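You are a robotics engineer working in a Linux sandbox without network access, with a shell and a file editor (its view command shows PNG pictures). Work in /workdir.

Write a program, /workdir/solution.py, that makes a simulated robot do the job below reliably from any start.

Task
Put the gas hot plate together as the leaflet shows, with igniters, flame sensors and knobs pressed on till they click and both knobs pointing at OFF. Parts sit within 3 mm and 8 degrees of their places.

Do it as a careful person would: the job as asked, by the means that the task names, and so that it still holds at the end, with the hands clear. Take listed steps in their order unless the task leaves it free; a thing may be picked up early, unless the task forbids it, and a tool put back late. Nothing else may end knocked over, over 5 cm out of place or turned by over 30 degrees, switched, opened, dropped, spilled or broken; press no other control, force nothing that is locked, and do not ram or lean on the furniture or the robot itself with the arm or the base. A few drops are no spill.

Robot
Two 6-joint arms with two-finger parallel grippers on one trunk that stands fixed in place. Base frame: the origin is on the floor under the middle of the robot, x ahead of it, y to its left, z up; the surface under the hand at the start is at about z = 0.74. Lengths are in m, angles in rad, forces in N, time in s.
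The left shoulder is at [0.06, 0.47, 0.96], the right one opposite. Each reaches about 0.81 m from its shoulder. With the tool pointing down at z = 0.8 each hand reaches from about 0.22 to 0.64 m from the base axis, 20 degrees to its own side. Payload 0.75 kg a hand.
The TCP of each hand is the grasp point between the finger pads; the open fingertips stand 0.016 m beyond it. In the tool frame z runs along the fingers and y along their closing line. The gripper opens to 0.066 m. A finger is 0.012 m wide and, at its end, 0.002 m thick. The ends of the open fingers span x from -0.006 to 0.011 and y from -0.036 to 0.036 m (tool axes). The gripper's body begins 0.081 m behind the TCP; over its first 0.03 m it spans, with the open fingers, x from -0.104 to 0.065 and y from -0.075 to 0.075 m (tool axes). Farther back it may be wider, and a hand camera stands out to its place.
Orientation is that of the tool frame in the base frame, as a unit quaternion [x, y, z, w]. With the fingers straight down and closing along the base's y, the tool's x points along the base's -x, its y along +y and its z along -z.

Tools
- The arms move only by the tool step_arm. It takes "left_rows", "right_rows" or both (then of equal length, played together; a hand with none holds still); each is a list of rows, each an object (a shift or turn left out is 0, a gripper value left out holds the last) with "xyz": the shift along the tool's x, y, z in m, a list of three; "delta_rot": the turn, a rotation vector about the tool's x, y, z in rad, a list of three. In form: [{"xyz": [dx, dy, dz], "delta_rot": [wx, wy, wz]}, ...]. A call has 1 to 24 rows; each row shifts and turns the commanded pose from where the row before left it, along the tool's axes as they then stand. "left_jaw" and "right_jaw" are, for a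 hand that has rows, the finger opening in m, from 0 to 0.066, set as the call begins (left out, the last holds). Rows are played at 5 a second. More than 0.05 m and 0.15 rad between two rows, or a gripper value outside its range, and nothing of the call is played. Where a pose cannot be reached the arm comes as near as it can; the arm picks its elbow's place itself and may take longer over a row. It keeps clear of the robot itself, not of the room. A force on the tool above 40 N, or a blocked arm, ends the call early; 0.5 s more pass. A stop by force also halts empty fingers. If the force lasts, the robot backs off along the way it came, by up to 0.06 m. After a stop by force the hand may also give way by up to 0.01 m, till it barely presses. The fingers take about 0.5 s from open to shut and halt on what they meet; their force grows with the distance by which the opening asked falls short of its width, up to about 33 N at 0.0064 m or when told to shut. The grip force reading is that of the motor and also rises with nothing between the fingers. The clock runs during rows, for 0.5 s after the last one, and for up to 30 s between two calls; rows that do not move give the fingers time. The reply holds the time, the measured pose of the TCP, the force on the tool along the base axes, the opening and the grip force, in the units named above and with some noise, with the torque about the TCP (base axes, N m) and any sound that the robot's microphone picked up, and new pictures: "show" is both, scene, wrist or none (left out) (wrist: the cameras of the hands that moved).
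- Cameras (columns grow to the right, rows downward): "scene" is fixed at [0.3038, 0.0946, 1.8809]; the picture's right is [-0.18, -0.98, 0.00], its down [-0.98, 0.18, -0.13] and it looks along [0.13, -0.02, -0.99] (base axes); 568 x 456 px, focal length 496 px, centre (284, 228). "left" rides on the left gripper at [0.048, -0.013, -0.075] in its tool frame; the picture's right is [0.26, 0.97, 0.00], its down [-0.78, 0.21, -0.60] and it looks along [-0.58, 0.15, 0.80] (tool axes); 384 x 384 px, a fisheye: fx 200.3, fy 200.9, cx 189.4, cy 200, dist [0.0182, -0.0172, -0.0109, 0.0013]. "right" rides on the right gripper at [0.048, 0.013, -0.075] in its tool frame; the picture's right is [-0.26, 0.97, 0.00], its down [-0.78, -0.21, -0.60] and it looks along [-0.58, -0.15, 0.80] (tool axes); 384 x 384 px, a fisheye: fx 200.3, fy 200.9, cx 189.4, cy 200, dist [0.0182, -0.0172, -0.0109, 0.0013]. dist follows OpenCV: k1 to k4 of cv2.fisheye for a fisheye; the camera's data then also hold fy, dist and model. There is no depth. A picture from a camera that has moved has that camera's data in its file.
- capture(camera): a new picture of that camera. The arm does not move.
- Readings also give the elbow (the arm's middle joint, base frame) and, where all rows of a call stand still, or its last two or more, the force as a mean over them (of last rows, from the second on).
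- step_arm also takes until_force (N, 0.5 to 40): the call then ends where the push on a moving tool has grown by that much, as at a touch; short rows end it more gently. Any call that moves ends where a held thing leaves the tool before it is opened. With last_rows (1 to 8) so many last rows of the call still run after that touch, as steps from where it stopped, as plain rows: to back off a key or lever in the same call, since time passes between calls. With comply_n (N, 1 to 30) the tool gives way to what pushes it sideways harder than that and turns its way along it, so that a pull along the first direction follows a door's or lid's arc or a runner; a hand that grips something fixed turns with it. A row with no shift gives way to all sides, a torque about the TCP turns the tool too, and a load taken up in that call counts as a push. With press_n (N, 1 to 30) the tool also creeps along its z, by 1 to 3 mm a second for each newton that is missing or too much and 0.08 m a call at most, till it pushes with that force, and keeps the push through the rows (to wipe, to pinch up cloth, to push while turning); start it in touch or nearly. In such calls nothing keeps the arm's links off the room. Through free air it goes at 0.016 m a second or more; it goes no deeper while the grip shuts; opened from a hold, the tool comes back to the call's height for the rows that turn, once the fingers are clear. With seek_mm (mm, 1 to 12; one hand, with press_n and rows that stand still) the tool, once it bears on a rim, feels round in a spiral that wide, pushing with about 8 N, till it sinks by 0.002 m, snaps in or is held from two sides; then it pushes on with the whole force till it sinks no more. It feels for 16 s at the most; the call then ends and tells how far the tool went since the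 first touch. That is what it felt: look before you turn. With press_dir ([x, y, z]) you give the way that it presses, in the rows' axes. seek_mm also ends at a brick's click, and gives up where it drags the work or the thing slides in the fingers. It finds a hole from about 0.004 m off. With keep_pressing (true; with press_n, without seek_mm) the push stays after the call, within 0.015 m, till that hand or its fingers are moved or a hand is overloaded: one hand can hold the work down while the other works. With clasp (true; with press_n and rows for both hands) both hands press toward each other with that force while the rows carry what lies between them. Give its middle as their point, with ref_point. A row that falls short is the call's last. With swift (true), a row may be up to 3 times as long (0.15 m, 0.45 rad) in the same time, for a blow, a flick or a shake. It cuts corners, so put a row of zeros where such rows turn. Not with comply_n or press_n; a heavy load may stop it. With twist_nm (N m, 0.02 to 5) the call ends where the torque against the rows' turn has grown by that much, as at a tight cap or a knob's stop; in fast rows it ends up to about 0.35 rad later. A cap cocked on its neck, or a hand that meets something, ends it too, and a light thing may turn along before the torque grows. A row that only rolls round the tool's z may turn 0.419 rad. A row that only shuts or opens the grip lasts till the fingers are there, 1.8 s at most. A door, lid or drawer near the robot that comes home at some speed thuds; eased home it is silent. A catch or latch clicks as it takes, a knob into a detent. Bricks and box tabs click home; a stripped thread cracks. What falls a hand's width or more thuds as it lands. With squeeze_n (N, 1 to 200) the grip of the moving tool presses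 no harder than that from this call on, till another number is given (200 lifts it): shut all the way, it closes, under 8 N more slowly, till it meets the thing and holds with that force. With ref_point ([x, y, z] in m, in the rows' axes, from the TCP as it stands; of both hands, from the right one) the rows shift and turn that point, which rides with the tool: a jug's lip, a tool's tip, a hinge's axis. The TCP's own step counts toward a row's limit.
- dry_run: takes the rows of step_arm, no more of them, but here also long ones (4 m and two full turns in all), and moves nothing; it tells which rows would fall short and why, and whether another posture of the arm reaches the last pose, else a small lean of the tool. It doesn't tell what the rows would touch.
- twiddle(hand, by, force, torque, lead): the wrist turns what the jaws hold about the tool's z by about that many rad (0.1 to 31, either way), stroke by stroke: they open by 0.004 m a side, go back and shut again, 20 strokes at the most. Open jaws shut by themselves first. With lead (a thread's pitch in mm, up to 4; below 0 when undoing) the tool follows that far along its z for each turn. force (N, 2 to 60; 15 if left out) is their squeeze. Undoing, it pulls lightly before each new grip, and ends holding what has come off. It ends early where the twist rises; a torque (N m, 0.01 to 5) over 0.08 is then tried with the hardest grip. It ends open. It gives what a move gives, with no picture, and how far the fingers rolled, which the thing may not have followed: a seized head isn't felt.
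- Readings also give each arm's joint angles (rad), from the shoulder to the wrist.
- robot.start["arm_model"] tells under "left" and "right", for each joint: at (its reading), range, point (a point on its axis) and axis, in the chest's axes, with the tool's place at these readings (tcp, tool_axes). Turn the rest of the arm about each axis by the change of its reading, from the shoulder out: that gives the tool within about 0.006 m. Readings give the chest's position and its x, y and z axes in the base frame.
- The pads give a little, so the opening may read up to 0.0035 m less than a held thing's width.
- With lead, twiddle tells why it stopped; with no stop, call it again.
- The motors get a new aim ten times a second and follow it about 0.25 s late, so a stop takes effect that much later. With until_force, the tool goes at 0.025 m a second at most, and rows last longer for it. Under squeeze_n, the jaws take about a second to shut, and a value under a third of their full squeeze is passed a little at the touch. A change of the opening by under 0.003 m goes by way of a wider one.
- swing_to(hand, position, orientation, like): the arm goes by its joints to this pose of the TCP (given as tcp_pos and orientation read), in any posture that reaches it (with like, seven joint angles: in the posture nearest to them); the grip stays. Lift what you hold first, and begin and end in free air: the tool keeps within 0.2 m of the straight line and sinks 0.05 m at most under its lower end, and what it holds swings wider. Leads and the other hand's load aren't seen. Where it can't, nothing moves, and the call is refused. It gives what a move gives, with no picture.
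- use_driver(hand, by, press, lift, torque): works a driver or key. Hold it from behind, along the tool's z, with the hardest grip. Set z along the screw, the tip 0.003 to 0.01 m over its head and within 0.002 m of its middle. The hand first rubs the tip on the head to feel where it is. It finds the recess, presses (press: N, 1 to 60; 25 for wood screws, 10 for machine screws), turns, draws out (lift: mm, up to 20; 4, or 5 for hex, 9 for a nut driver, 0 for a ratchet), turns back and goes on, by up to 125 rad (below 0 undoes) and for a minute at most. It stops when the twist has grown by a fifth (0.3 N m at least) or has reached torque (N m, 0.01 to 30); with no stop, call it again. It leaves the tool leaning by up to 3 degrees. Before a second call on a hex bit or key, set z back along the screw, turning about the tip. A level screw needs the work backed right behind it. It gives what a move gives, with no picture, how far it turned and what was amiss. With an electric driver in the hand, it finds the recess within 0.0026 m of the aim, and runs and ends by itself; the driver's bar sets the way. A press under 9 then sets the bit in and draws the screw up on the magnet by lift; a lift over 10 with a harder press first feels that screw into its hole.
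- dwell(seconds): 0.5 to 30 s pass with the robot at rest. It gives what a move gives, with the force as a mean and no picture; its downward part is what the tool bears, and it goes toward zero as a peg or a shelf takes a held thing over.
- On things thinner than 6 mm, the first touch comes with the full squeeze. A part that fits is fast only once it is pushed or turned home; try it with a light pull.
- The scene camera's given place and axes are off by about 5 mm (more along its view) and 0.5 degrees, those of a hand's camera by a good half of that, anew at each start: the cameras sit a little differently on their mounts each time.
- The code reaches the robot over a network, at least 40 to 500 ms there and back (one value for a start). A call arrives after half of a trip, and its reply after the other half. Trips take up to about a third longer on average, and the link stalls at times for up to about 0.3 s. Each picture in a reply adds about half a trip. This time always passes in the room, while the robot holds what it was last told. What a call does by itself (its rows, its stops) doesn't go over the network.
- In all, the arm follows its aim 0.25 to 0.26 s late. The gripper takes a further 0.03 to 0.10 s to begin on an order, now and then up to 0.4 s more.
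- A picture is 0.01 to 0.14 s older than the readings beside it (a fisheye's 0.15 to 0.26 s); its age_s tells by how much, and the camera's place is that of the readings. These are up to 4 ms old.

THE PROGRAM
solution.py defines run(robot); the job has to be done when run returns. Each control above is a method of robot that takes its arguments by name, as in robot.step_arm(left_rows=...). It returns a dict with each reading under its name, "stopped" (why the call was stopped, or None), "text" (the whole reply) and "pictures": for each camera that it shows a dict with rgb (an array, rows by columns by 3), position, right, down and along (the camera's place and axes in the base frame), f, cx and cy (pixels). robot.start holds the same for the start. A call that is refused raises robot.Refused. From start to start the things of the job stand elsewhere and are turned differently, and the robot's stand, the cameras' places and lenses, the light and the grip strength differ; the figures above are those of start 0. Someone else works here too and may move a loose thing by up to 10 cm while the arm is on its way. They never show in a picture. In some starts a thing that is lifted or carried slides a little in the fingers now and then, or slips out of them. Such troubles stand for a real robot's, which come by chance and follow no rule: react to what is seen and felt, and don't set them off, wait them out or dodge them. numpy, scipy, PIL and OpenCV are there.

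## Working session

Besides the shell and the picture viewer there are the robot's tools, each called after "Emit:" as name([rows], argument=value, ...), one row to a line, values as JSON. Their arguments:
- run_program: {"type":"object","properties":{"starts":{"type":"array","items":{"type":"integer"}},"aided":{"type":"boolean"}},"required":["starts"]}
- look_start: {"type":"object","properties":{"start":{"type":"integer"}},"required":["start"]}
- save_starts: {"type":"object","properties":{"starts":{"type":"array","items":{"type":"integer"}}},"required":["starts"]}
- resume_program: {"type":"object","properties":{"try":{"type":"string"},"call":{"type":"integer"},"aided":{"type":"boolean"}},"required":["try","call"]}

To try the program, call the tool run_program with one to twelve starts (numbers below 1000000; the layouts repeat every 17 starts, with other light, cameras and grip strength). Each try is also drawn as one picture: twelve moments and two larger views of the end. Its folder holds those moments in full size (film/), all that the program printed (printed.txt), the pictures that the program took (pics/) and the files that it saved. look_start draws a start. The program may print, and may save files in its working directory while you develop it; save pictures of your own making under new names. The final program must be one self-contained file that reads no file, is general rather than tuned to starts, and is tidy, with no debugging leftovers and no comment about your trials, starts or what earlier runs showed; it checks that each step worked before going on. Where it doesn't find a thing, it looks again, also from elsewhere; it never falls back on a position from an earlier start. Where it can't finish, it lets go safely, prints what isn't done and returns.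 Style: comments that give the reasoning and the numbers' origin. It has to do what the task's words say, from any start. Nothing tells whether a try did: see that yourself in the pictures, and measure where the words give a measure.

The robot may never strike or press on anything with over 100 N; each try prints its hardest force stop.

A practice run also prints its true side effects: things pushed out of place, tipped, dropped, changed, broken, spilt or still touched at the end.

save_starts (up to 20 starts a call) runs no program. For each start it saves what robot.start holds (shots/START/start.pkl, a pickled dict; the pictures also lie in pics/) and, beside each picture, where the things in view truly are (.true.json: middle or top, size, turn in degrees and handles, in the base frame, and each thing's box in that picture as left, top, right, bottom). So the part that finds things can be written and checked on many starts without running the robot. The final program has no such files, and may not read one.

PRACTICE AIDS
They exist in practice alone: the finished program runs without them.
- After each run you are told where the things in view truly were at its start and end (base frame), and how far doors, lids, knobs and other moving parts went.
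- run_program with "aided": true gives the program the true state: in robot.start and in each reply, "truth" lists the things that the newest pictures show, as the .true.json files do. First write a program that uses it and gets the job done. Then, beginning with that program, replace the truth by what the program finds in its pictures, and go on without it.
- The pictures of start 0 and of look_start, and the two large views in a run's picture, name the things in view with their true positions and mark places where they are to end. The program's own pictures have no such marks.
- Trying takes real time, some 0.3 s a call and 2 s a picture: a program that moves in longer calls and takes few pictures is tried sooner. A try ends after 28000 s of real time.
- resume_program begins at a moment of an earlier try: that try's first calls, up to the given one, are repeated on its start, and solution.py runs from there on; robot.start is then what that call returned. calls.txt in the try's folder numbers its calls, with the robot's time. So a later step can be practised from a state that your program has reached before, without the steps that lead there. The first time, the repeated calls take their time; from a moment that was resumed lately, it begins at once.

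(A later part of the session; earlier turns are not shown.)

```bash
cd /workdir; ls src dev; ls /tmp/src_032 2>/dev/null; cat dev/final.sh; wc -l src/*; awk 'length>120' src/*; diff /tmp/src_032/g_find.py src/g_find.py
```

```text
dev:
ba.py
boardsim.py
chk.py
e1.py
e2.py
e3.py
e4.py
e5.py
e6.py
final.sh
findbench.py
findstat.py
fing.py
fing2.py
judgeb.py
k2.py
kin.py
lib0.py
lib1.py
lie.py
liesim.py
load.py
locate.py
m0.py
m1.py
m2.py
mk.sh
mlog.py
mont.py
movesim.py
par.py
plansim.py
plot.py
presses.py
rec.py
shapes.py
slide.py
solution_030.py
spotb.py
sub.py
tools.py
vis.py
x0.py
x1.py
x2.py
x3.py
x4.py
x5.py
x6.py

src:
a_geom.py
b_solids.py
c1_shapes.py
c2_parts.py
d_fit.py
e_arm.py
f_rig.py
g_find.py
h_plan.py
i_job.py
a_geom.py
b_solids.py
c1_shapes.py
c2_parts.py
d_fit.py
e_arm.py
f_rig.py
g_find.py
h_plan.py
i_job.py
#!/bin/bash
cd /workdir; cat src/[a-z]*_*.py > solution.py; python3 -m py_compile solution.py
  112 src/a_geom.py
  141 src/b_solids.py
   76 src/c1_shapes.py
  102 src/c2_parts.py
  191 src/d_fit.py
  248 src/e_arm.py
   88 src/f_rig.py
  277 src/g_find.py
  174 src/h_plan.py
  403 src/i_job.py
 1812 total
166,168c166,169
<         """Counts against a pose that floats higher than a prop could hold it, or sticks in board
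<         or case by more than a fit errs."""
<         depth = max(-solid.distance(at(inv(place) @ pose, kind.dots))
---
>         """Counts against a pose that floats higher than a prop could hold it, leans on nothing,
>         or sticks in board or case by more than a fit errs."""
>         dots, gap = at(pose, kind.dots), self.gap_under(kind, pose)
>         depth = max(-solid.distance(at(inv(place), dots))
170,171c171,174
<         gap = self.gap_under(kind, pose)
<         return 0.5 * ((gap - np.clip(gap, 0, prop)) / (1.5 * MM)) ** 2 + 3 * max(0, depth / MM - 1) ** 2
---
>         raised = dots[(dots - at(pose, kind.middle))[:, :2] @ pose[:2, 2] <= 0]
>         lifted = (raised[:, 2] - floor_under(raised, self.rig, -3 * MM)).min() - gap - prop
>         return (0.5 * ((gap - np.clip(gap, 0, prop)) / (1.5 * MM)) ** 2 + 3 * max(0, depth / MM - 1) ** 2
>                 + max(0, lifted / MM - 1) ** 2)
202c205
<             if but and prop and not lean:
---
>             if but and (prop and not lean or abs(lean_of(but.pose) - lean) < kind.leans[1] / 2):
```

```bash
cd /workdir; cat src/a_geom.py src/b_solids.py src/c1_shapes.py src/c2_parts.py
```

```text
"""Assembles the two-burner gas hot plate as its leaflet shows.

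The arms' readings are some millimetres and degrees off, while a pin's bore forgives about
1.5 mm. So the work is done by sight. Every thing has a model whose outline is fitted to the
pictures. The fits of case, mat and fingers calibrate the arms; those of the parts tell where
they lie, how they sit in the fingers and whether they have ended on their seats. After any
mishap the hand gets clear, looks again and takes the step up from what it then sees.
"""
import collections
import copy
import functools
import itertools
import re

import cv2
import numpy as np
from scipy import ndimage
from scipy.spatial import ConvexHull, KDTree
from scipy.spatial.transform import Rotation

MM = 1e-3
DEG = np.pi / 180
X, Y, Z = np.eye(3)
EYE = np.eye(4)


# ---------------------------------------------------------------- geometry
# Poses are 4 x 4 matrices in metres. Shapes are written down in millimetres.

def unit(v):
    return v / np.maximum(np.linalg.norm(v, axis=-1, keepdims=True), 1e-12)


def norm(v):
    return float(np.linalg.norm(v))


def apart(points, point):
    """Distances as seen from above."""
    return np.linalg.norm((points - point)[..., :2], axis=-1)


def rot(v):
    """Rotation matrix of a rotation vector."""
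    return cv2.Rodrigues(np.asarray(v, float))[0]


def rvec(R):
    return Rotation.from_matrix(R[:3, :3]).as_rotvec()


def frame(R=EYE[:3, :3], p=(0, 0, 0)):
    T = np.eye(4)
    T[:3, :3], T[:3, 3] = R, p
    return T


def shift(p):
    return frame(p=p)


def turn(v):
    return frame(rot(v))


def inv(T):
    return frame(T[:3, :3].T, -T[:3, :3].T @ T[:3, 3])


def at(T, points):
    return np.asarray(points) @ T[:3, :3].T + T[:3, 3]


def pos(T):
    return T[:3, 3]


def about(x, centre):
    """The motion that turns by x[3:] about a centre and shifts by x[:3]."""
    R = rot(x[3:])
    return frame(R, centre + x[:3] - R @ centre)


def between(A, B):
    """Shift and turn (base axes) that take pose A to pose B."""
    return np.r_[pos(B) - pos(A), rvec(B[:3, :3] @ A[:3, :3].T)]


def moved(T, x):
    return about(x, pos(T)) @ T


def wrap(a, period=2 * np.pi):
    return (a + period / 2) % period - period / 2


def yaw_of(T):
    return np.arctan2(T[1, 0], T[0, 0])


def lean_of(T):
    return np.arccos(np.clip(T[2, 2], -1, 1))


def spread(mm, degrees):
    """Covariance of a pose with these standard deviations."""
    return np.diag(np.r_[np.broadcast_to(mm, 3) * MM, np.broadcast_to(degrees, 3) * DEG] ** 2)


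def pointing(heading, tilt=0.0):
    """Fingers down, leaning their tips forward by tilt; the camera trails behind them."""
    return rot(Z * heading) @ rot(Y * (np.pi - tilt))


# ---------------------------------------------------------------- solids
# A shape is a list of solids. Each solid tells its outline as seen from an eye and
# which points it hides. Its tone says how it differs from what lies behind it.

ANY, DARK, LIGHT, GREEN, BRASS, COPPER, UNSEEN = range(7)
TONES = np.array([[0, 0, 0], [-.33, -.33, -.33], [.33, .33, .33], [-1, 1, 0],
                  [.5, .3, -.8], [1, -1, 0]], np.float32)
DOT_GAP = 5 * MM    # half a fingertip's width


def evenly(count):
    return np.linspace(0, 2 * np.pi, count, endpoint=False)


def strung(a, b):
    return np.linspace(a, b, 2 + int(norm(b - a) / DOT_GAP))


class Lathe:
    """A turned solid. The profile (r, z) runs from the bottom outward, up and inward.

    Its circles count where they are outline (rims) or always (creases); walls are the
    segments whose sides count.
    """

    def __init__(self, profile, tone, xy=(0, 0), rims=None, walls=None, creases=()):
        self.profile = np.array(profile, float) * MM
        self.centre = np.array([*xy, 0.]) * MM
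        self.tone, self.creases = tone, creases
        along = unit(np.diff(self.profile, axis=0))
        self.normals = np.c_[along[:, 1], -along[:, 0]]
        self.rims = range(1, len(profile) - 1) if rims is None else rims
        self.walls = np.flatnonzero(self.normals[:, 0] > 0.1) if walls is None else walls

    def outline(self, eye, gap):
        """Yields points, their tangents, outward normals and tone, some gap apart."""
        eye = eye - self.centre
        for i in sorted({*self.rims, *self.creases}):
            r, z = self.profile[i]
            before, after = self.normals[i - 1], self.normals[i]
            angles = evenly(int(np.clip(2 * np.pi * r / gap, 12, 160)))
            out = np.c_[np.cos(angles), np.sin(angles), 0 * angles]
            sight = np.c_[out @ eye - r, eye[2] - z + 0 * angles]
            rim = ((sight @ before > 0) != (sight @ after > 0)) & (i in self.rims)
            keep = rim | (i in self.creases)
            out, (nr, nz) = out[keep], unit(before + after)
            yield (self.centre + r * out + z * Z, out @ [[0, 1, 0], [-1, 0, 0], [0, 0, 0]],
                   nr * out + nz * Z, np.where(rim[keep], self.tone, ANY))
        aside = max(np.hypot(eye[0], eye[1]), 1e-9)
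        for i in self.walls:
            (r0, z0), (r1, z1) = self.profile[i:i + 2]
            nr, nz = self.normals[i]
            cos = (r0 - nz * (eye[2] - z0) / nr) / aside
            count = max(1, round(np.hypot(r1 - r0, z1 - z0) * aside / norm(eye) / gap))
            ones, t = np.ones((count, 1)), (np.arange(count)[:, None] + 0.5) / count
            for side in (-1, 1):
                angle = np.arctan2(eye[1], eye[0]) + side * np.arccos(np.clip(cos, -1, 1))
                out = np.array([np.cos(angle), np.sin(angle), 0])
                line = (r1 - r0) * out + (z1 - z0) * Z
                if abs(cos) < 1:
                    yield (self.centre + r0 * out + z0 * Z + t * line, ones * unit(line),
                           ones * (nr * out + nz * Z), np.full(count, self.tone))

    def dots(self):
        """Points on the surface, for keeping clear of it."""
        circles = np.vstack([strung(a, b) for a, b in zip(self.profile, self.profile[1:])])
        return self.centre + np.array([(r * np.cos(angle), r * np.sin(angle), z) for r, z in circles
                                       for angle in evenly(6 + int(2 * np.pi * r / DOT_GAP))])

    def hides(self, points, eye):
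        """Cuts each line of sight with the cone of each segment."""
        start, sight = (points - self.centre)[:, None], (eye - points)[:, None]
        (r0, z0), (dr, dz) = self.profile[:-1].T, np.diff(self.profile, axis=0).T
        rise = np.where(np.abs(sight[..., 2]) < 1e-7, 1e-7, sight[..., 2])
        t0, t1 = (z0 - start[..., 2]) / rise, np.where(dz == 0, 1e-6, dz) / rise
        x0, x1 = start[..., :2] + t0[..., None] * sight[..., :2], t1[..., None] * sight[..., :2]
        a = (x1 * x1).sum(-1) - dr * dr + 1e-18
        b = (x0 * x1).sum(-1) - r0 * dr
        root = b * b - a * ((x0 * x0).sum(-1) - r0 * r0)
        hit = np.zeros(root.shape, bool)
        for side in (-1, 1):
            u = (-b + side * np.sqrt(np.maximum(root, 0))) / a
            t = t0 + u * t1
            hit |= (root >= 0) & (u >= 0) & (u <= 1) & (t > 0) & (t < 1)
        return hit.any(1)


class Hull:
    """A convex solid. Where lines (pairs of corners) are given, only these edges count."""

    def __init__(self, corners, tone, lines=None, always=False):
        self.corners = np.array(corners, float) * MM
        self.centre, self.tone, self.always = self.corners.mean(0), tone, always
        hull = ConvexHull(self.corners)
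        self.planes, self.edges, self.pairs = hull.equations, [], []
        for f, (face, beside) in enumerate(zip(hull.simplices, hull.neighbors)):
            for corner, g in zip(face, beside):
                pair = tuple(sorted(face[face != corner]))
                bent = self.planes[f, :3] @ self.planes[g, :3] < 0.99999
                if f < g and bent:
                    self.pairs.append(list(pair))
                    if tone != UNSEEN and (lines is None or pair in lines):
                        self.edges.append((pair, self.planes[[f, g]]))
        self.edges.sort(key=lambda edge: edge[0])

    def outline(self, eye, gap):
        for pair, planes in self.edges:
            a, b = self.corners[list(pair)]
            facing = planes[:, :3] @ eye + planes[:, 3] > 0
            if self.always or facing[0] != facing[1]:
                count = int(np.clip(norm(b - a) / gap, 1, 100))
                ones, t = np.ones((count, 1)), (np.arange(count)[:, None] + 0.5) / count
                out = planes[:, :3].sum(0) * ([1, 1, 0.01] if self.always else 1)
                yield a + t * (b - a), ones * unit(b - a), ones * unit(out), np.full(count, self.tone)

    def dots(self):
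        return np.vstack([strung(*self.corners[pair]) for pair in self.pairs])

    def distance(self, points):
        """How near the nearest point comes, at the least; below zero inside."""
        return (self.planes[:, :3] @ points.T + self.planes[:, 3:]).max(0).min(initial=1.0)

    def hides(self, points, eye):
        height = points @ self.planes[:, :3].T + self.planes[:, 3]
        climb = (eye - points) @ self.planes[:, :3].T + 1e-15
        t = -height / climb
        return np.where(climb < 0, t, 0).max(1).clip(0) < np.where(climb > 0, t, 1).min(1).clip(None, 1)


def block(low, high, tone, yaw=0.0, **options):
    corners = np.array(list(itertools.product(*zip(low, high))))
    return Hull(corners @ rot(Z * yaw).T, tone, **options)


def rod(radius, bottom, top, tone, xy=(0, 0), **options):
    return Lathe([(0, bottom), (radius, bottom), (radius, top), (0, top)], tone, xy, **options)


TOP_EDGES = {(1, 3), (1, 5), (3, 7), (5, 7)}   # of a block


# ---------------------------------------------------------------- shapes
# All sizes were measured in close pictures of the hand cameras, to about 0.3 mm.

TABLE_Z, BOARD_Z, CASE_Z = 0.740, 0.752, 0.814
BOARD_HALF, CASE_HALF = np.array([0.165, 0.425]), np.array([0.095, 0.180])
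TABLE_FRONT, TABLE_LEFT, LEAFLET_FOOT = -0.200, 0.440, 0.195     # in the board's frame
PEGS = np.array([(0, 395), (0, -395), (-115, 22), (-115, -22)])     # on the mat

# The case's frame: the middle of its top, x away from the knobs, y toward the large burner.
BURNERS = np.array([(12, 95), (12, -95)])
PINS = np.array([(33.8, 0), (30.1, 0)])     # ahead of and behind each burner's middle
SPINDLES = np.array([(-71, 30), (-71, -30)])


def case_shape():
    # The top's edge is rounded, so its outline lies a little inside the full size.
    shape = [block((-94.3, -179.2, -4), (94.3, 179.2, -1.4), LIGHT, lines=TOP_EDGES),
             block((-93.7, -178.7, -56), (93.7, 178.7, -4), UNSEEN)]
    for burner, pin, spindle, bore in zip(BURNERS, PINS, SPINDLES, (12.3, 9.6)):
        neck = [(0, 4.8), (17, 4.8), (17, 16.7), (bore + 1.6, 16.7), (bore, 15), (bore, 4.8), (0, 4.8)]
        shape += [Lathe([(0, 0), (40, 0), (40, 3.2), (38.6, 4.7), (0, 4.7)], DARK, burner),
                  Lathe(neck, ANY, burner, rims=(1,), walls=(1,), creases=(3,)),
                  rod(3.4, 4.8, 6.6, BRASS, burner, walls=(), rims=(2,)),
                  rod(1.25, 4.8, 13.8, BRASS, burner + pin),
                  rod(1.25, 4.8, 13, ANY, burner - pin, rims=()),
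                  rod(5.8, 0, 1.5, DARK, spindle),
                  rod(2.6, 1.5, 11.7, BRASS, spindle)]
    return shape


CASE = case_shape()
MAT = [block((-162, -422, -0.1), (162, 422, 0), GREEN, lines=TOP_EDGES, always=True)]
BOARD = [block((-165, -425, -12), (165, 425, -1), UNSEEN)]

# One finger in the tool's frame, y from half the opening: its wedge, the knuckle behind it and
# the window in its inner face.
WEDGE = np.array([(8.9, 0, 15.2), (-0.9, 0, 15.2), (8.9, 1.85, 15.2), (-0.9, 1.85, 15.2),
                  (18, 4.5, -30), (18, 21.5, -30), (-17.1, 4.5, -30), (-17.1, 21.5, -30)])
KNUCKLE = np.array([(x, y, z) for y in (5, 27) for x, z in
                    ((18, -30), (21, -42), (29, -49), (31, -56), (23, -75), (-14, -75), (-28, -60), (-17, -30))])
WINDOW = np.array([(2.7, 1.8, -3.9), (-12.2, 5.8, -44), (11.2, 5.8, -44), (0, 8, -30)])

# The gripper's body is a cross within the task's figures: the rail, a stalk and the camera.
BODY = [block((-40, -75, -140), (40, 75, -81), UNSEEN), block((-104, -26, -125), (-40, 26, -81), UNSEEN),
        block((32, -32, -111), (65, 32, -63), UNSEEN)]


def mirrored(corners, jaw, tone, **options):
    return [Hull((corners + [0, jaw / MM / 2, 0]) * [1, side, 1], tone, **options) for side in (1, -1)]


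@functools.lru_cache(64)
def fingers(jaw):
    """The two wedges, then the two knuckles."""
    edges = {(0, 1), (0, 2), (0, 4), (0, 5), (1, 6), (2, 3), (2, 5)}
    return mirrored(WEDGE, jaw, ANY, lines=edges) + mirrored(KNUCKLE, jaw, UNSEEN)


def finger_marks(jaw):
    """What the camera is calibrated on. In sunlight a window's edge is clearer than the outline
    beside it, and would be taken for that if it weren't part of the shape."""
    return fingers(jaw)[:2] + mirrored(WINDOW, jaw, ANY, lines={(0, 1), (0, 2)}, always=True)


# What the hand must miss besides the parts: in the case's, the board's and the base frame.
# The leaflet stands somewhere behind the case and leans back; its solid covers all such places.
# The room is the table, the robot's stand and its two shoulders.
CASE_BULK = [block((-95, -180, -62), (95, 180, 0), UNSEEN)]
CASE_DOTS = np.vstack([solid.dots() for solid in CASE[2:] + CASE_BULK])
BOARD_BULK = [block((-165, -425, -50), (165, 425, 0), UNSEEN),
              Hull([(x, y, z) for y in (-300, 300)
                    for x, z in ((220, -12), (285, 260), (400, 260), (400, -12))], UNSEEN)]
ROOM_BULK = [block((-500, -1500, 0), (1500, 1500, 740), UNSEEN), block((-100, -610, 0), (180, 610, 835), UNSEEN),
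             block((-20, 390, 0), (140, 550, 1000), UNSEEN), block((-20, -550, 0), (140, -390, 1000), UNSEEN)]


# ---------------------------------------------------------------- parts
# A part's frame: the middle of its foot, z up, x along a knob's pointer.

PAD = np.array([4, 0, 11]) * MM    # the middle of the patch with which the fingertips touch
JAW_OPEN = 0.066
TILTS = (-40, -30, -20, -10, 0, 10, 20, 25, 30, 35, 40, 45, 50)


class Hold:
    """A way to pinch a part: the tool's pose in the part's frame and the width between the pads."""

    def __init__(self, point, width, tilt, heading=0):
        axes = rot(Z * heading * DEG) @ pointing(0.0, tilt * DEG)
        self.pose, self.width = frame(axes, np.array(point) * MM) @ shift(-PAD), width * MM
        self.jaw = min(self.width + 16 * MM, JAW_OPEN)
        # The camera sees best, and a press twists the part least, at a slight forward tilt.
        self.cost = ((tilt - 15) / 30) ** 2


class Kind:
    """A sort of part. It looks the same after each of its turns about its axis."""

    def __init__(self, name, shape, tone, radii, leans, seats, rises, holds, turns=24, click=False):
        self.name, self.shape, self.tone, self.holds = name, shape, tone, holds
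        self.radii = radii         # of circles that lie on it and beside it, seen from above
        self.leans = np.array(leans) * DEG     # how it can lie: on a side, or over the board's edge
        self.seats = [shift(np.array(seat) * MM) for seat in seats]     # in the case's frame
        self.rises = np.array(rises) * MM      # heights over its seat at which it meets guides
        self.click = click         # whether it snaps on
        self.turns = [turn(Z * angle) for angle in evenly(turns)]
        self.round = turns == 24
        self.yaws = [0] if self.round else evenly(12)[:12 // turns]     # that look different
        self.dots = np.vstack([solid.dots() for solid in shape])
        self.radius, self.height = np.hypot(*self.dots[:, :2].T).max(), self.dots[:, 2].max()
        self.middle = Z * self.height / 2
        self.wide = self.radius > 0.04
        # The share of its outline that the best of all poses can find where there is no such part.
        self.chance = 0.3 if self.wide else 0.5


def at_height(places, z):
    return [(x, y, z) for x, y in places]


def pin_holds(z):
    """The second lot is for one on its side: the tips reach just 3.4 mm past its axis."""
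    steep = np.array([-70, -60, -50, -45, -40, 45, 50, 55, 60, 70, 90])
    backs = np.sign(steep) * (4.2 * np.abs(np.sin(steep * DEG)) + 4.9 * np.cos(steep * DEG) - 3.4)
    return ([Hold((0, 0, z), 9.6, tilt) for tilt in TILTS]
            + [Hold((-back, 0, z), 9.6, tilt) for back, tilt in zip(backs, steep)])


def head(name, burner, radius, stem):
    top = [(0, 10), (radius, 10), (radius, 24), (12.1, 24), (10.6, 22.5), (10.6, 17), (0, 17)]
    shape = [Lathe(top, BRASS, rims=(1, 2), walls=(1,), creases=(3,)), rod(stem, 0, 10, ANY, rims=(1,))]
    return Kind(name, shape, BRASS, (radius - 8, radius + 7), (0, 40), [(*burner, 6)], [11],
                [Hold((0, 0, 19), 2 * radius, tilt) for tilt in TILTS])


def cap(name, burner, radius):
    top = [(0, 6), (radius, 6), (radius, 13.5), (radius - 1.5, 15), (0, 15)]
    # Its top may mirror something light, and the shadow under it may be darker than itself.
    shape = [Lathe(top, DARK, rims=(2,), creases=(1, 3)), rod(10, 0, 6, DARK, rims=(1,))]
    return Kind(name, shape, DARK, (radius - 8, radius + 6), (0, 30), [(*burner, 23.5)], [7],
                [Hold((0, 0, 12.5), 2 * radius, tilt) for tilt in TILTS])


CERAMIC = Lathe([(0, 0), (4.7, 0), (4.7, 20.4), (3.7, 21.4), (0, 21.4)], ANY, walls=(1,), creases=(3,))
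PROBE = Lathe([(0, 15.7), (2.35, 15.7), (2.35, 23.8), (1, 28), (0, 28)], ANY, rims=(3,))
IGNITER = Kind('igniter', [CERAMIC, rod(1, 21.4, 28, ANY, rims=())],
               LIGHT, (2, 9), (0, 90), at_height(BURNERS - PINS, 5), [9], pin_holds(14), click=True)
SENSOR = Kind('flame sensor', [rod(4.6, 0, 15.7, COPPER), PROBE],
              COPPER, (2, 9), (0, 90), at_height(BURNERS + PINS, 6), [8], pin_holds(12), click=True)

# The ring is pinched by its wall. Its rolled rim and the lip round its hole each show two edges.
DISH = [(41.9, 0), (60, 0), (64.4, 12.4), (63.4, 13.7), (62.5, 13.7), (58, 1.5), (44.5, 1.5),
        (43.5, 2.9), (41.9, 2.7), (41.9, 0), (60, 0)]
RING = Kind('drip ring', [Lathe(DISH, ANY, rims=(1, 2, 3, 8, 9), walls=(), creases=(4, 7))],
            ANY, (53, 35, 71), (0, 8), at_height(BURNERS, 0), [35, 6],
            [Hold((0, side * 61.8, 10), 2.5, tilt) for side in (1, -1) for tilt in TILTS])

HEADS = head('large head', BURNERS[0], 27, 12), head('small head', BURNERS[1], 21, 9)
CAPS = cap('large cap', BURNERS[0], 28), cap('small cap', BURNERS[1], 22)

# The grate is pinched by the inner end of an arm, the place nearest to its weight.
HOOP = [(66.4, 0), (74, 0), (74, 6.8), (66, 6.8), (66.4, 0), (74, 0)]
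GRATE = Kind('grate', [Lathe(HOOP, ANY, walls=())]
             + [block(low, high, DARK, yaw) for yaw in evenly(4) + np.pi / 4
                for low, high in (((68.8, -2.4, 6.8), (74, 2.4, 42.4)), ((31, -2.3, 42.4), (74, 2.3, 54)))],
             DARK, (70, 61, 79), (0, 8), at_height(BURNERS, 0), [14],
             [Hold((27, 27, 49), 4.6, tilt, heading) for heading in (45, 225) for tilt in TILTS], turns=4)

# The knob is pinched by the sides or the ends of its bar. OFF lies along the case's x.
KNOB = Kind('knob', [rod(18, 0, 5.2, DARK), block((-15.6, -4.5, 5.2), (15.6, 4.5, 23), DARK),
                     block((3, -2, 23), (15.4, 2, 23.3), LIGHT, lines=TOP_EDGES, always=True)],
            DARK, (12, 24), (0, 33), at_height(SPINDLES, 2), [10],
            [Hold((0, 0, 14), width, tilt, heading) for tilt in TILTS
             for heading, width in ((0, 9), (180, 9), (90, 31), (270, 31))], turns=1, click=True)

LEAFLET_ORDER = (IGNITER, SENSOR, RING, *HEADS, *CAPS, GRATE, KNOB)
```

```bash
cd /workdir; cat src/d_fit.py src/e_arm.py
```

```text
# ---------------------------------------------------------------- pictures and fitting

class View:
    """A picture with its lens. pose is the camera's; fingers masks the hand that bears it."""

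    def __init__(self, picture):
        axes = np.array([picture['right'], picture['down'], picture['along']]).T
        self.read = frame(Rotation.from_matrix(axes).as_matrix(), picture['position'])
        self.pose, self.rgb = self.read, picture['rgb']
        self.focal = np.array([picture['f'], picture.get('fy', picture['f'])])
        self.centre = np.array([picture['cx'], picture['cy']]) - 0.5
        self.bends = np.r_[1, picture['dist']] if picture.get('model') == 'fisheye' else None
        self.clear = np.zeros(self.rgb.shape[:2], bool)
        self.clear[3:-3, 3:-3] = True
        if self.bends is not None:
            # A fisheye's picture is black beyond about 212 px and smeared just inside that.
            rows, columns = np.indices(self.clear.shape)
            self.clear &= np.hypot(columns - self.centre[0], rows - self.centre[1]) < 208
        self.lens, self.hand, self.blinds = self.clear.copy(), None, []

    def pixels(self, points):
        """Projects points that are given in the camera's frame."""
        if self.bends is None:
            return points[..., :2] / np.maximum(points[..., 2:], 1e-3) * self.focal + self.centre
        r = np.maximum(np.hypot(points[..., 0], points[..., 1]), 1e-9)
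        angle = np.minimum(np.arctan2(r, points[..., 2]), 1.5)
        bent = angle * np.polyval(self.bends[::-1], angle * angle)
        return points[..., :2] * (bent / r)[..., None] * self.focal + self.centre

    def project(self, points):
        return self.pixels(at(inv(self.pose), points))

    def shows(self, uv):
        index = np.clip(np.rint(uv).astype(int), 0, np.array(self.clear.shape[::-1]) - 1)
        return self.clear[index[..., 1], index[..., 0]]

    @functools.lru_cache(18)
    def slopes(self, blur):
        """Colour gradients, scaled so that a clean edge reads about as high as its step."""
        smooth = cv2.GaussianBlur(self.rgb.astype(np.float32), (0, 0), blur)
        smooth *= 1.25 * np.hypot(blur, 0.9)
        return cv2.Sobel(smooth, -1, 1, 0, ksize=1), cv2.Sobel(smooth, -1, 0, 1, ksize=1)


def sample(image, uv):
    uv = uv.astype(np.float32)
    return cv2.remap(image, uv[..., 0], uv[..., 1], cv2.INTER_LINEAR, borderMode=cv2.BORDER_REPLICATE)


def unhidden(points, eye, things):
    """Which points no thing, a (shape, pose), hides from the eye."""
    seen = np.ones(len(points), bool)
    for shape, pose in things:
        back = inv(pose)
        for solid in shape:
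            if seen.any():
                seen[seen] = ~solid.hides(at(back, points[seen]), at(back, eye))
    return seen


class Edges:
    """The outline of a shape at a pose, as far as one view shows it, some pixels apart."""

    def __init__(self, view, shape, pose, others, gap):
        self.view, eye = view, at(inv(pose), pos(view.pose))
        runs = [run for solid in shape
                for run in solid.outline(eye, gap * norm(eye - solid.centre) / view.focal[0])]
        points, tangents, normals, tones = map(np.concatenate, zip(*runs))
        uv = view.project(at(pose, points))
        keep = view.shows(uv)
        # Lifted a little off their solid, so that they don't hide themselves.
        keep[keep] = unhidden(at(pose, (points + 0.15 * MM * normals)[keep]), pos(view.pose),
                              [(shape, pose), *others, *view.blinds])
        self.count = int(keep.sum())
        self.points, self.tones, self.uv = points[keep], tones[keep], uv[keep]
        self.along = unit(view.project(at(pose, self.points + 1e-5 * tangents[keep])) - self.uv)
        across = self.along[:, ::-1] * [1, -1]
        outward = view.project(at(pose, self.points + 1e-5 * normals[keep])) - self.uv
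        self.out = across * np.where((outward * across).sum(1) < 0, -1, 1)[:, None]

    def contrast(self, uv, blur):
        """The step in the expected tone across and along the outline, at rows of pixels."""
        gx, gy = (sample(slope, uv) for slope in self.view.slopes(blur))
        steps = []
        for way in np.float32([self.out, self.along]):
            step = gx * way[:, None, :1] + gy * way[:, None, 1:]
            size = np.sqrt(np.einsum('ijk,ijk->ij', step, step) / 3)
            toned = np.where((self.tones == ANY)[:, None], size, -np.einsum('ijk,ik->ij', step, TONES[self.tones]))
            # A black part that mirrors a lamp may be as bright as the mat; it is still less green.
            steps.append([toned, np.where((self.tones == DARK)[:, None], step @ TONES[GREEN], toned)])
        return np.max(steps[0], 0), np.abs(steps[1]).max(0)

    def motion(self, pose, pivot):
        """The pixels at a pose, and how they move with a shift and a turn about the pivot."""
        points = at(pose, self.points)
        uv = self.view.project(points)
        slope = np.stack([(self.view.project(points + 1e-5 * axis) - uv) / 1e-5 for axis in (X, Y, Z)], -1)
        return uv, np.concatenate([slope, np.cross((points - pivot)[:, None], slope)], -1)

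    def measure(self, span):
        """Finds each point's edge within span pixels, preferring strong and near ones."""
        steps = np.arange(-span - 1, span + 1.01, 0.5)
        uv = self.uv[:, None] + steps[:, None] * self.out[:, None]
        across, along = np.mean([self.contrast(uv + k * self.along[:, None], 0.7) for k in (-.8, .8)], 0)
        inner = across[:, 1:-1]
        peaks = (inner >= across[:, :-2]) & (inner > across[:, 2:]) & (inner > 1.3 * along[:, 1:-1])
        merit = peaks * np.sqrt(np.maximum(inner, 0)) * np.exp(-(steps[1:-1] / span) ** 2)
        best = merit.argmax(1) + 1
        a, b, c = (across[np.arange(self.count), best + k] for k in (-1, 0, 1))
        offset = steps[best] + 0.25 * np.clip((a - c) / np.minimum(a - 2 * b + c, -1e-6), -1, 1)
        self.found = self.uv + self.out * offset[:, None]
        # Grain makes steps of a few grey levels; one of 10 counts half.
        self.weight = (merit.max(1) > 0) * b * b / (b * b + 100)


class Fit:
    """Fits a shape's pose to views, starting from a guess with a covariance about a pivot."""

    def __init__(self, views, shape, guess, cov, others=(), pivot=None):
        self.views, self.shape, self.others = views, shape, others
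        self.guess = self.pose = guess
        self.cov, self.information = cov, np.linalg.inv(cov)
        self.pivot = pos(guess) if pivot is None else pivot
        self.quality = self.support = 0.0
        self.merit = -np.inf    # ranks rival fits: outline found, less outline missed

    def edges(self, gap):
        edges = [Edges(view, self.shape, self.pose, self.others, gap) for view in self.views]
        return [e for e in edges if e.count]

    def offset(self):
        """Shift of the pivot and turn from the guess to the fitted pose."""
        change = self.pose @ inv(self.guess)
        return np.r_[at(change, self.pivot) - self.pivot, rvec(change)]

    def doubt(self):
        """How many pixels the outline may lie off its guess."""
        root = np.linalg.cholesky(self.cov)
        slopes = [e.motion(self.pose, self.pivot)[1] @ root for e in self.edges(10)]
        return np.sqrt(np.median((np.vstack(slopes) ** 2).sum((1, 2)))) if slopes else 0.0

    def search(self, tries=400, steps=12):
        """Random search, narrowing on the best tries while the pictures get sharper."""
        random, cov, prior = np.random.default_rng(0), self.cov, np.linalg.inv(self.cov)
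        best = self.offset()[None]
        for step in range(steps):
            if step % 4 == 0:
                edges, centre = self.edges(5), self.offset()
                motions = [e.motion(self.pose, self.pivot + centre[:3]) for e in edges]
                if not edges:
                    break
            root = np.linalg.cholesky(cov + 1e-4 * self.cov)
            poses = np.vstack([best, best.mean(0) + random.standard_normal((tries, 6)) @ root.T])
            score = -0.5 * ((poses @ prior) * poses).sum(1)
            for e, (uv, slope) in zip(edges, motions):
                scatter = np.sqrt(np.median(((slope @ root) ** 2).sum((1, 2))))
                blur = min(blur for blur in (1.2, 2, 3, 4.5, 7) if blur == 7 or blur > scatter / 3)
                across, along = e.contrast(uv[:, None] + (slope @ (poses - centre).T).transpose(0, 2, 1), blur)
                step_height = np.maximum(across - 0.7 * along, 0)
                score += (step_height / (step_height + 20) - 0.2).sum(0)
            best = poses[np.argsort(-score)[:tries // 16]]
            cov = 1.3 * np.cov(best.T)
            self.pose, self.merit = about(best[0], self.pivot) @ self.guess, score.max()
        return self

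    def settle(self, spans=(4, 3, 2, 1.5)):
        """Robust least squares on the nearest edges. quality is the share of them that fit."""
        prior = np.linalg.inv(self.cov)
        for span in spans:
            edges = self.edges(2.5)
            for e in edges:
                e.measure(span)
            for _ in range(3):
                offset = self.offset()
                pivot, self.information, pull = self.pivot + offset[:3], prior.copy(), -prior @ offset
                self.support = 0.0
                for e in edges:
                    uv, slope = e.motion(self.pose, pivot)
                    miss = ((e.found - uv) * e.out).sum(1)
                    slope = np.einsum('ij,ijk->ik', e.out, slope)
                    weight = e.weight / (1 + (miss / (0.45 * span)) ** 2) ** 2
                    self.information += slope.T @ (slope * weight[:, None])
                    pull += slope.T @ (weight * miss)
                    self.support += (e.weight * (np.abs(miss) < 1.2)).sum()
                self.pose = about(np.linalg.solve(self.information, pull), pivot) @ self.pose
            count = sum(e.count for e in edges)
            # Fewer than 20 points fit anywhere.
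            self.quality, self.merit = self.support / max(20, count), self.support - 0.5 * count
        return self


# ---------------------------------------------------------------- arms

class Chain:
    """An arm's kinematics: waist, shoulder, elbow, forearm roll, wrist pitch, tool roll."""

    REAL = [0, 1, 3, 4, 5, 6]    # the robot lists a seventh joint, which doesn't move

    def __init__(self, start, side):
        model = start['arm_model'][side]
        points = np.array(model['point'])[self.REAL] + start['chest position']
        self.shoulder = points[1]
        self.upper, self.fore = norm(points[2] - points[1]), norm(points[4] - points[2])
        self.hand = norm(np.add(model['tcp'], start['chest position']) - points[4])
        # The upper arm is cranked: it leans forward by this much at a reading of zero.
        self.crank = np.pi - np.arccos(unit(points[1] - points[2]) @ unit(points[4] - points[2]))
        self.crank = model['at'][3] - self.crank
        self.signs = np.array([-1, 1, 1, -1, 1, -1]) if side == 'left' else np.ones(6)

    def pose(self, q):
        waist, upper, fore = rot(Z * q[0]), q[1] + self.crank, q[1] + q[2]
        R = waist @ rot(Y * fore) @ rot(Z * q[3]) @ rot(Y * q[4]) @ rot(Z * q[5])
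        wrist = [self.upper * np.sin(upper) + self.fore * np.sin(fore), 0,
                 self.upper * np.cos(upper) + self.fore * np.cos(fore)]
        return frame(R, self.shoulder + waist @ wrist + self.hand * R[:, 2])

    def joints(self, pose, near=None):
        """The elbow-up joints nearest to near, else those with the wrist pitched forward.
        A pose too far off gives the stretched arm."""
        wrist = pos(pose) - self.hand * pose[:3, 2] - self.shoulder
        cos = (wrist @ wrist - self.upper ** 2 - self.fore ** 2) / (2 * self.upper * self.fore)
        elbow, waist = np.arccos(np.clip(cos, -1, 1)), np.arctan2(wrist[1], wrist[0])
        upper = (np.arctan2(np.hypot(wrist[0], wrist[1]), wrist[2])
                 - np.arctan2(self.fore * np.sin(elbow), self.upper + self.fore * np.cos(elbow)))
        W = (rot(Z * waist) @ rot(Y * (upper + elbow))).T @ pose[:3, :3]
        roll, pitch = np.arctan2(W[1, 2], W[0, 2]), np.arccos(np.clip(W[2, 2], -1, 1))
        spin = np.arctan2(W[2, 1], -W[2, 0])
        if near is None:
            near = np.zeros(6)
        elif abs(wrap(roll - near[3])) > np.pi / 2:
            roll, pitch, spin = roll + np.pi, -pitch, spin + np.pi
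        return np.array([waist, upper - self.crank, elbow + self.crank,
                         near[3] + wrap(roll - near[3]), pitch, near[5] + wrap(spin - near[5])])

    def slopes(self, q):
        """How the tool shifts and turns with each joint, a column for each."""
        return np.array([between(self.pose(q), self.pose(q + 1e-6 * joint)) for joint in np.eye(6)]).T / 1e-6

    def loads(self, q):
        """Levers (m) by which the arm's weight bears on each joint."""
        upper, fore = self.upper * np.sin(q[1] + self.crank), self.fore * np.sin(q[1] + q[2])
        hand = self.hand * (np.sin(q[1] + q[2]) * np.cos(q[4]) + np.cos(q[1] + q[2]) * np.sin(q[4]) * np.cos(q[3]))
        return np.array([0, upper + 0.55 * fore + 0.2 * hand, fore + 0.4 * hand, -hand * np.sin(q[3]), hand, 0])


class Arm:
    """Moves one arm along true poses, making up for its errors and its joints' friction."""

    # At rest a joint reads off its aim by LAG[0] + LAG[1] * lever after turning forward, and
    # by LAG[2] + LAG[3] * lever after turning back (rad; fitted to both arms at many postures).
    LAG = np.array([[-2.5, -3, 0, -2.5, -3.7, -3.5], [0, 21, 0, 100, 45, 0],
                    [1, 11, 11, 2.5, 3.9, 2.5], [0, 94, 0, 60, 35, 0]]) * 1e-3

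    STIFFNESS = np.array([43, 265, 227, 10, 37, 10])    # N m per rad, from pushes on the table

    def __init__(self, robot, side, errors):
        self.robot, self.side, self.chain = robot, side, Chain(robot.start, side)
        self.errors = errors           # joint zeros, base, camera mount, sag, the rest: see Rig
        self.note(robot.start)
        self.aim = self.read           # the pose that the rows have commanded so far
        self.adrift = True             # whether that is known only roughly
        self.nominal_mount = inv(self.read) @ View(robot.start['pictures'][side]).read
        self.way = np.ones(6)          # 1 where a joint last turned forward, else -1
        self.learned = np.zeros((2, 6))
        self.clicked = False
        self.seen_at = self.q          # the joints at the last picture
        self.grip = None               # what it holds, and how

    def note(self, reply):
        self.reply = reply
        self.read = frame(Rotation.from_quat(reply[self.side + '_orientation']).as_matrix(),
                          reply[self.side + '_tcp_pos'])
        coarse = np.array(reply[self.side + '_joint angles'])[Chain.REAL] * self.chain.signs
        self.q = self.chain.joints(self.read, coarse)
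        self.jaw = reply[self.side + '_gripper_width']

    def slack(self, q):
        return self.errors[:6] + np.r_[0, self.errors[18:20], 0, 0, 0] * self.chain.loads(q)

    def pose_at(self, q):
        pose = about(self.errors[6:12], self.chain.shoulder) @ self.chain.pose(q + self.slack(q))
        return moved(pose, self.errors[20:])

    def joints_for(self, pose, near=None):
        pose = inv(about(self.errors[6:12], self.chain.shoulder)) @ moved(pose, -self.errors[20:])
        q = self.chain.joints(pose, near)
        return q - self.slack(q)

    @property
    def pose(self):
        return self.pose_at(self.q)

    @property
    def holds(self):
        """Whether the shut fingers have anything between them; the ring's wall reads 1.8 mm."""
        return self.jaw > 0.8 * MM

    @property
    def mount(self):
        return moved(self.nominal_mount, self.errors[12:18])

    def lag(self, q):
        forward, back = self.LAG[::2] + self.LAG[1::2] * self.chain.loads(q) + self.learned
        return np.where(self.way > 0, forward, back)

    def rows_to(self, aim):
        """Rows that take the commanded pose there, within a row's 0.05 m and 0.15 rad."""
        begin, change = self.aim, between(self.aim, aim)
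        count = int(max(norm(change[:3]) / 0.048, norm(change[3:]) / 0.145)) + 1
        rows = []
        for k in range(1, count + 1):
            last, self.aim = self.aim, moved(begin, change * k / count)
            step = inv(last) @ self.aim
            rows.append({'xyz': pos(step).tolist(), 'delta_rot': rvec(step).tolist()})
        return rows

    def play(self, rows, jaw=None, picture=False, **options):
        """Plays rows and tells whether all of them ran."""
        if jaw is not None:
            options[self.side + '_jaw'] = float(np.clip(jaw, 0, JAW_OPEN))
        for first in range(0, len(rows), 24):
            show = 'wrist' if picture and first + 24 >= len(rows) else 'none'
            options[self.side + '_rows'] = rows[first:first + 24]
            self.note(self.robot.step_arm(show=show, **options))
            for sound in re.findall('snap|click|pop', self.reply.get('heard', '')):
                self.clicked = sound != 'pop'
            if self.reply['stopped'] or 'out of reach' in self.reply['text']:
                # The rows no longer tell where the command stands; it is near the reading.
                self.aim, self.adrift = self.read, True
                return False
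        return True

    def swing(self, q):
        """Goes to these joints in free air. Unlike rows, this sets the command outright."""
        aim = self.chain.pose(q - self.lag(q))
        like = np.insert(q * self.chain.signs, 2, 0).tolist()
        try:
            self.note(self.robot.swing_to(hand=self.side, position=pos(aim).tolist(), like=like,
                                          orientation=Rotation.from_matrix(aim[:3, :3]).as_quat().tolist()))
        except self.robot.Refused:
            return
        self.adrift = bool(self.reply['stopped'])
        self.aim = self.read if self.adrift else aim

    def follow(self, path, rest=0, **options):
        """Goes through joint positions, one for each row, and rests for some rows."""
        rows, last = [], self.q
        for q in path:
            self.way = np.where(np.abs(q - last) > 0.0005, np.sign(q - last), self.way)
            rows += self.rows_to(self.chain.pose(q - self.lag(q)))
            last = q
        done = self.play(rows + [STILL] * rest, **options)
        if done and rest:
            miss = np.clip(self.q - last, -0.015, 0.015)
            self.learned = (self.learned + miss * (0.45 + 0.25 * np.outer([1, -1], self.way))).clip(-0.025, 0.025)
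        return done

    def line(self, poses, step=0.03, begin=None):
        """Joint positions along straight lines through poses."""
        path = [self.q if begin is None else begin]
        for pose in poses:
            here = self.pose_at(path[-1])
            change = between(here, pose)
            count = int(max(norm(change[:3]) / step, norm(change[3:]) / (4 * step))) + 1
            for k in range(1, count + 1):
                path.append(self.joints_for(moved(here, change * k / count), path[-1]))
        return path[1:]

    def travel(self, goal, level, jaw=None, **options):
        """Up, across by the joints and down to the goal; hand and load pass above the level."""
        dots = np.vstack([solid.corners for solid in fingers(JAW_OPEN) + BODY])
        if self.grip:
            dots = np.vstack([dots, at(self.grip.pose, self.grip.part.kind.dots)])

        def raised(pose):
            return shift(Z * max(0, level - at(pose, dots)[:, 2].min())) @ pose

        path = self.line([raised(self.pose)], 0.04)
        if self.adrift:
            self.follow(path)
            self.swing(path[-1])
            path = [self.q]
        first, last = path[-1], self.joints_for(raised(goal))
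        count = int(np.abs((last - first) * [1, 1, 1, 0.7, 0.7, 0.7]).max() / 0.08) + 1
        for q in np.linspace(first, last, count + 1)[1:-1]:
            path.append(self.joints_for(raised(self.pose_at(q)), q))
        return self.follow(path + [last] + self.line([goal], 0.02, last), jaw=jaw, **options)

    def creep(self, goal, step):
        """Joint positions for a short move. The shoulder's friction is worth 25 mm of command,
        so it isn't turned back for a trifle: the other joints stand in for it."""
        q = self.joints_for(goal, self.q)
        back = self.q[1] - q[1]
        if 0 < back < 0.012:
            slopes = self.chain.slopes(q) / np.array([0.3 * MM, 0.3 * MM, MM, DEG, DEG, DEG])[:, None]
            q += back * np.insert(np.linalg.lstsq(np.delete(slopes, 1, 1), -slopes[:, 1], rcond=None)[0], 1, 1)
        return list(np.linspace(self.q, q, 2 + int(norm(pos(goal) - pos(self.pose)) / step))[1:])

    def ease(self, goal, picture=False):
        """A short, slow move. Each one scatters by about half a millimetre, so it tries again."""
        for _ in range(4):
            learned = self.learned
            if not self.follow(self.creep(goal, 0.008), rest=2):
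                return False
            miss = pos(self.pose) - pos(goal)
            # In free air the upward force reads under 5 N. Above that the hand rests on something:
            # it takes the push back, and learns nothing from the miss.
            if miss[2] > 0.8 * MM and self.reply[self.side + '_wrist_force'][2] > 8:
                self.learned = learned
                self.follow([self.q] * 2)
                break
            if norm(miss * [1, 1, 0.5]) < 0.8 * MM:
                break
        return not picture or self.play([STILL], picture=True)

    def land(self, goal):
        """Sinks to the goal, aims so far beyond it that the soft joints push with 2 N, and
        takes the push back, so that the hand stays put when it lets go."""
        path = self.creep(goal, 0.003)
        self.follow(path + [path[-1] - 2 * self.chain.slopes(path[-1])[2] / self.STIFFNESS] * 3)
        return self.follow([self.q] * 2)

    def seek(self, force):
        """Feels round for the hole that lies below and pushes the part home."""
        self.play([STILL] * 2, press_n=force, press_dir=(-self.read[2, :3]).tolist(), seek_mm=4)
        self.aim, self.adrift = self.read, True

    def withdraw(self, distance, **options):
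        """Goes straight up with a load, else out along the open fingers."""
        way = Z if self.grip else way_out(self.pose)
        return self.follow(self.line([shift(way * distance) @ self.pose], 0.007), rest=2, **options)

    def heading_to(self, point):
        return np.arctan2(*(point - self.chain.shoulder)[1::-1])


STILL = {'xyz': [0, 0, 0]}
```

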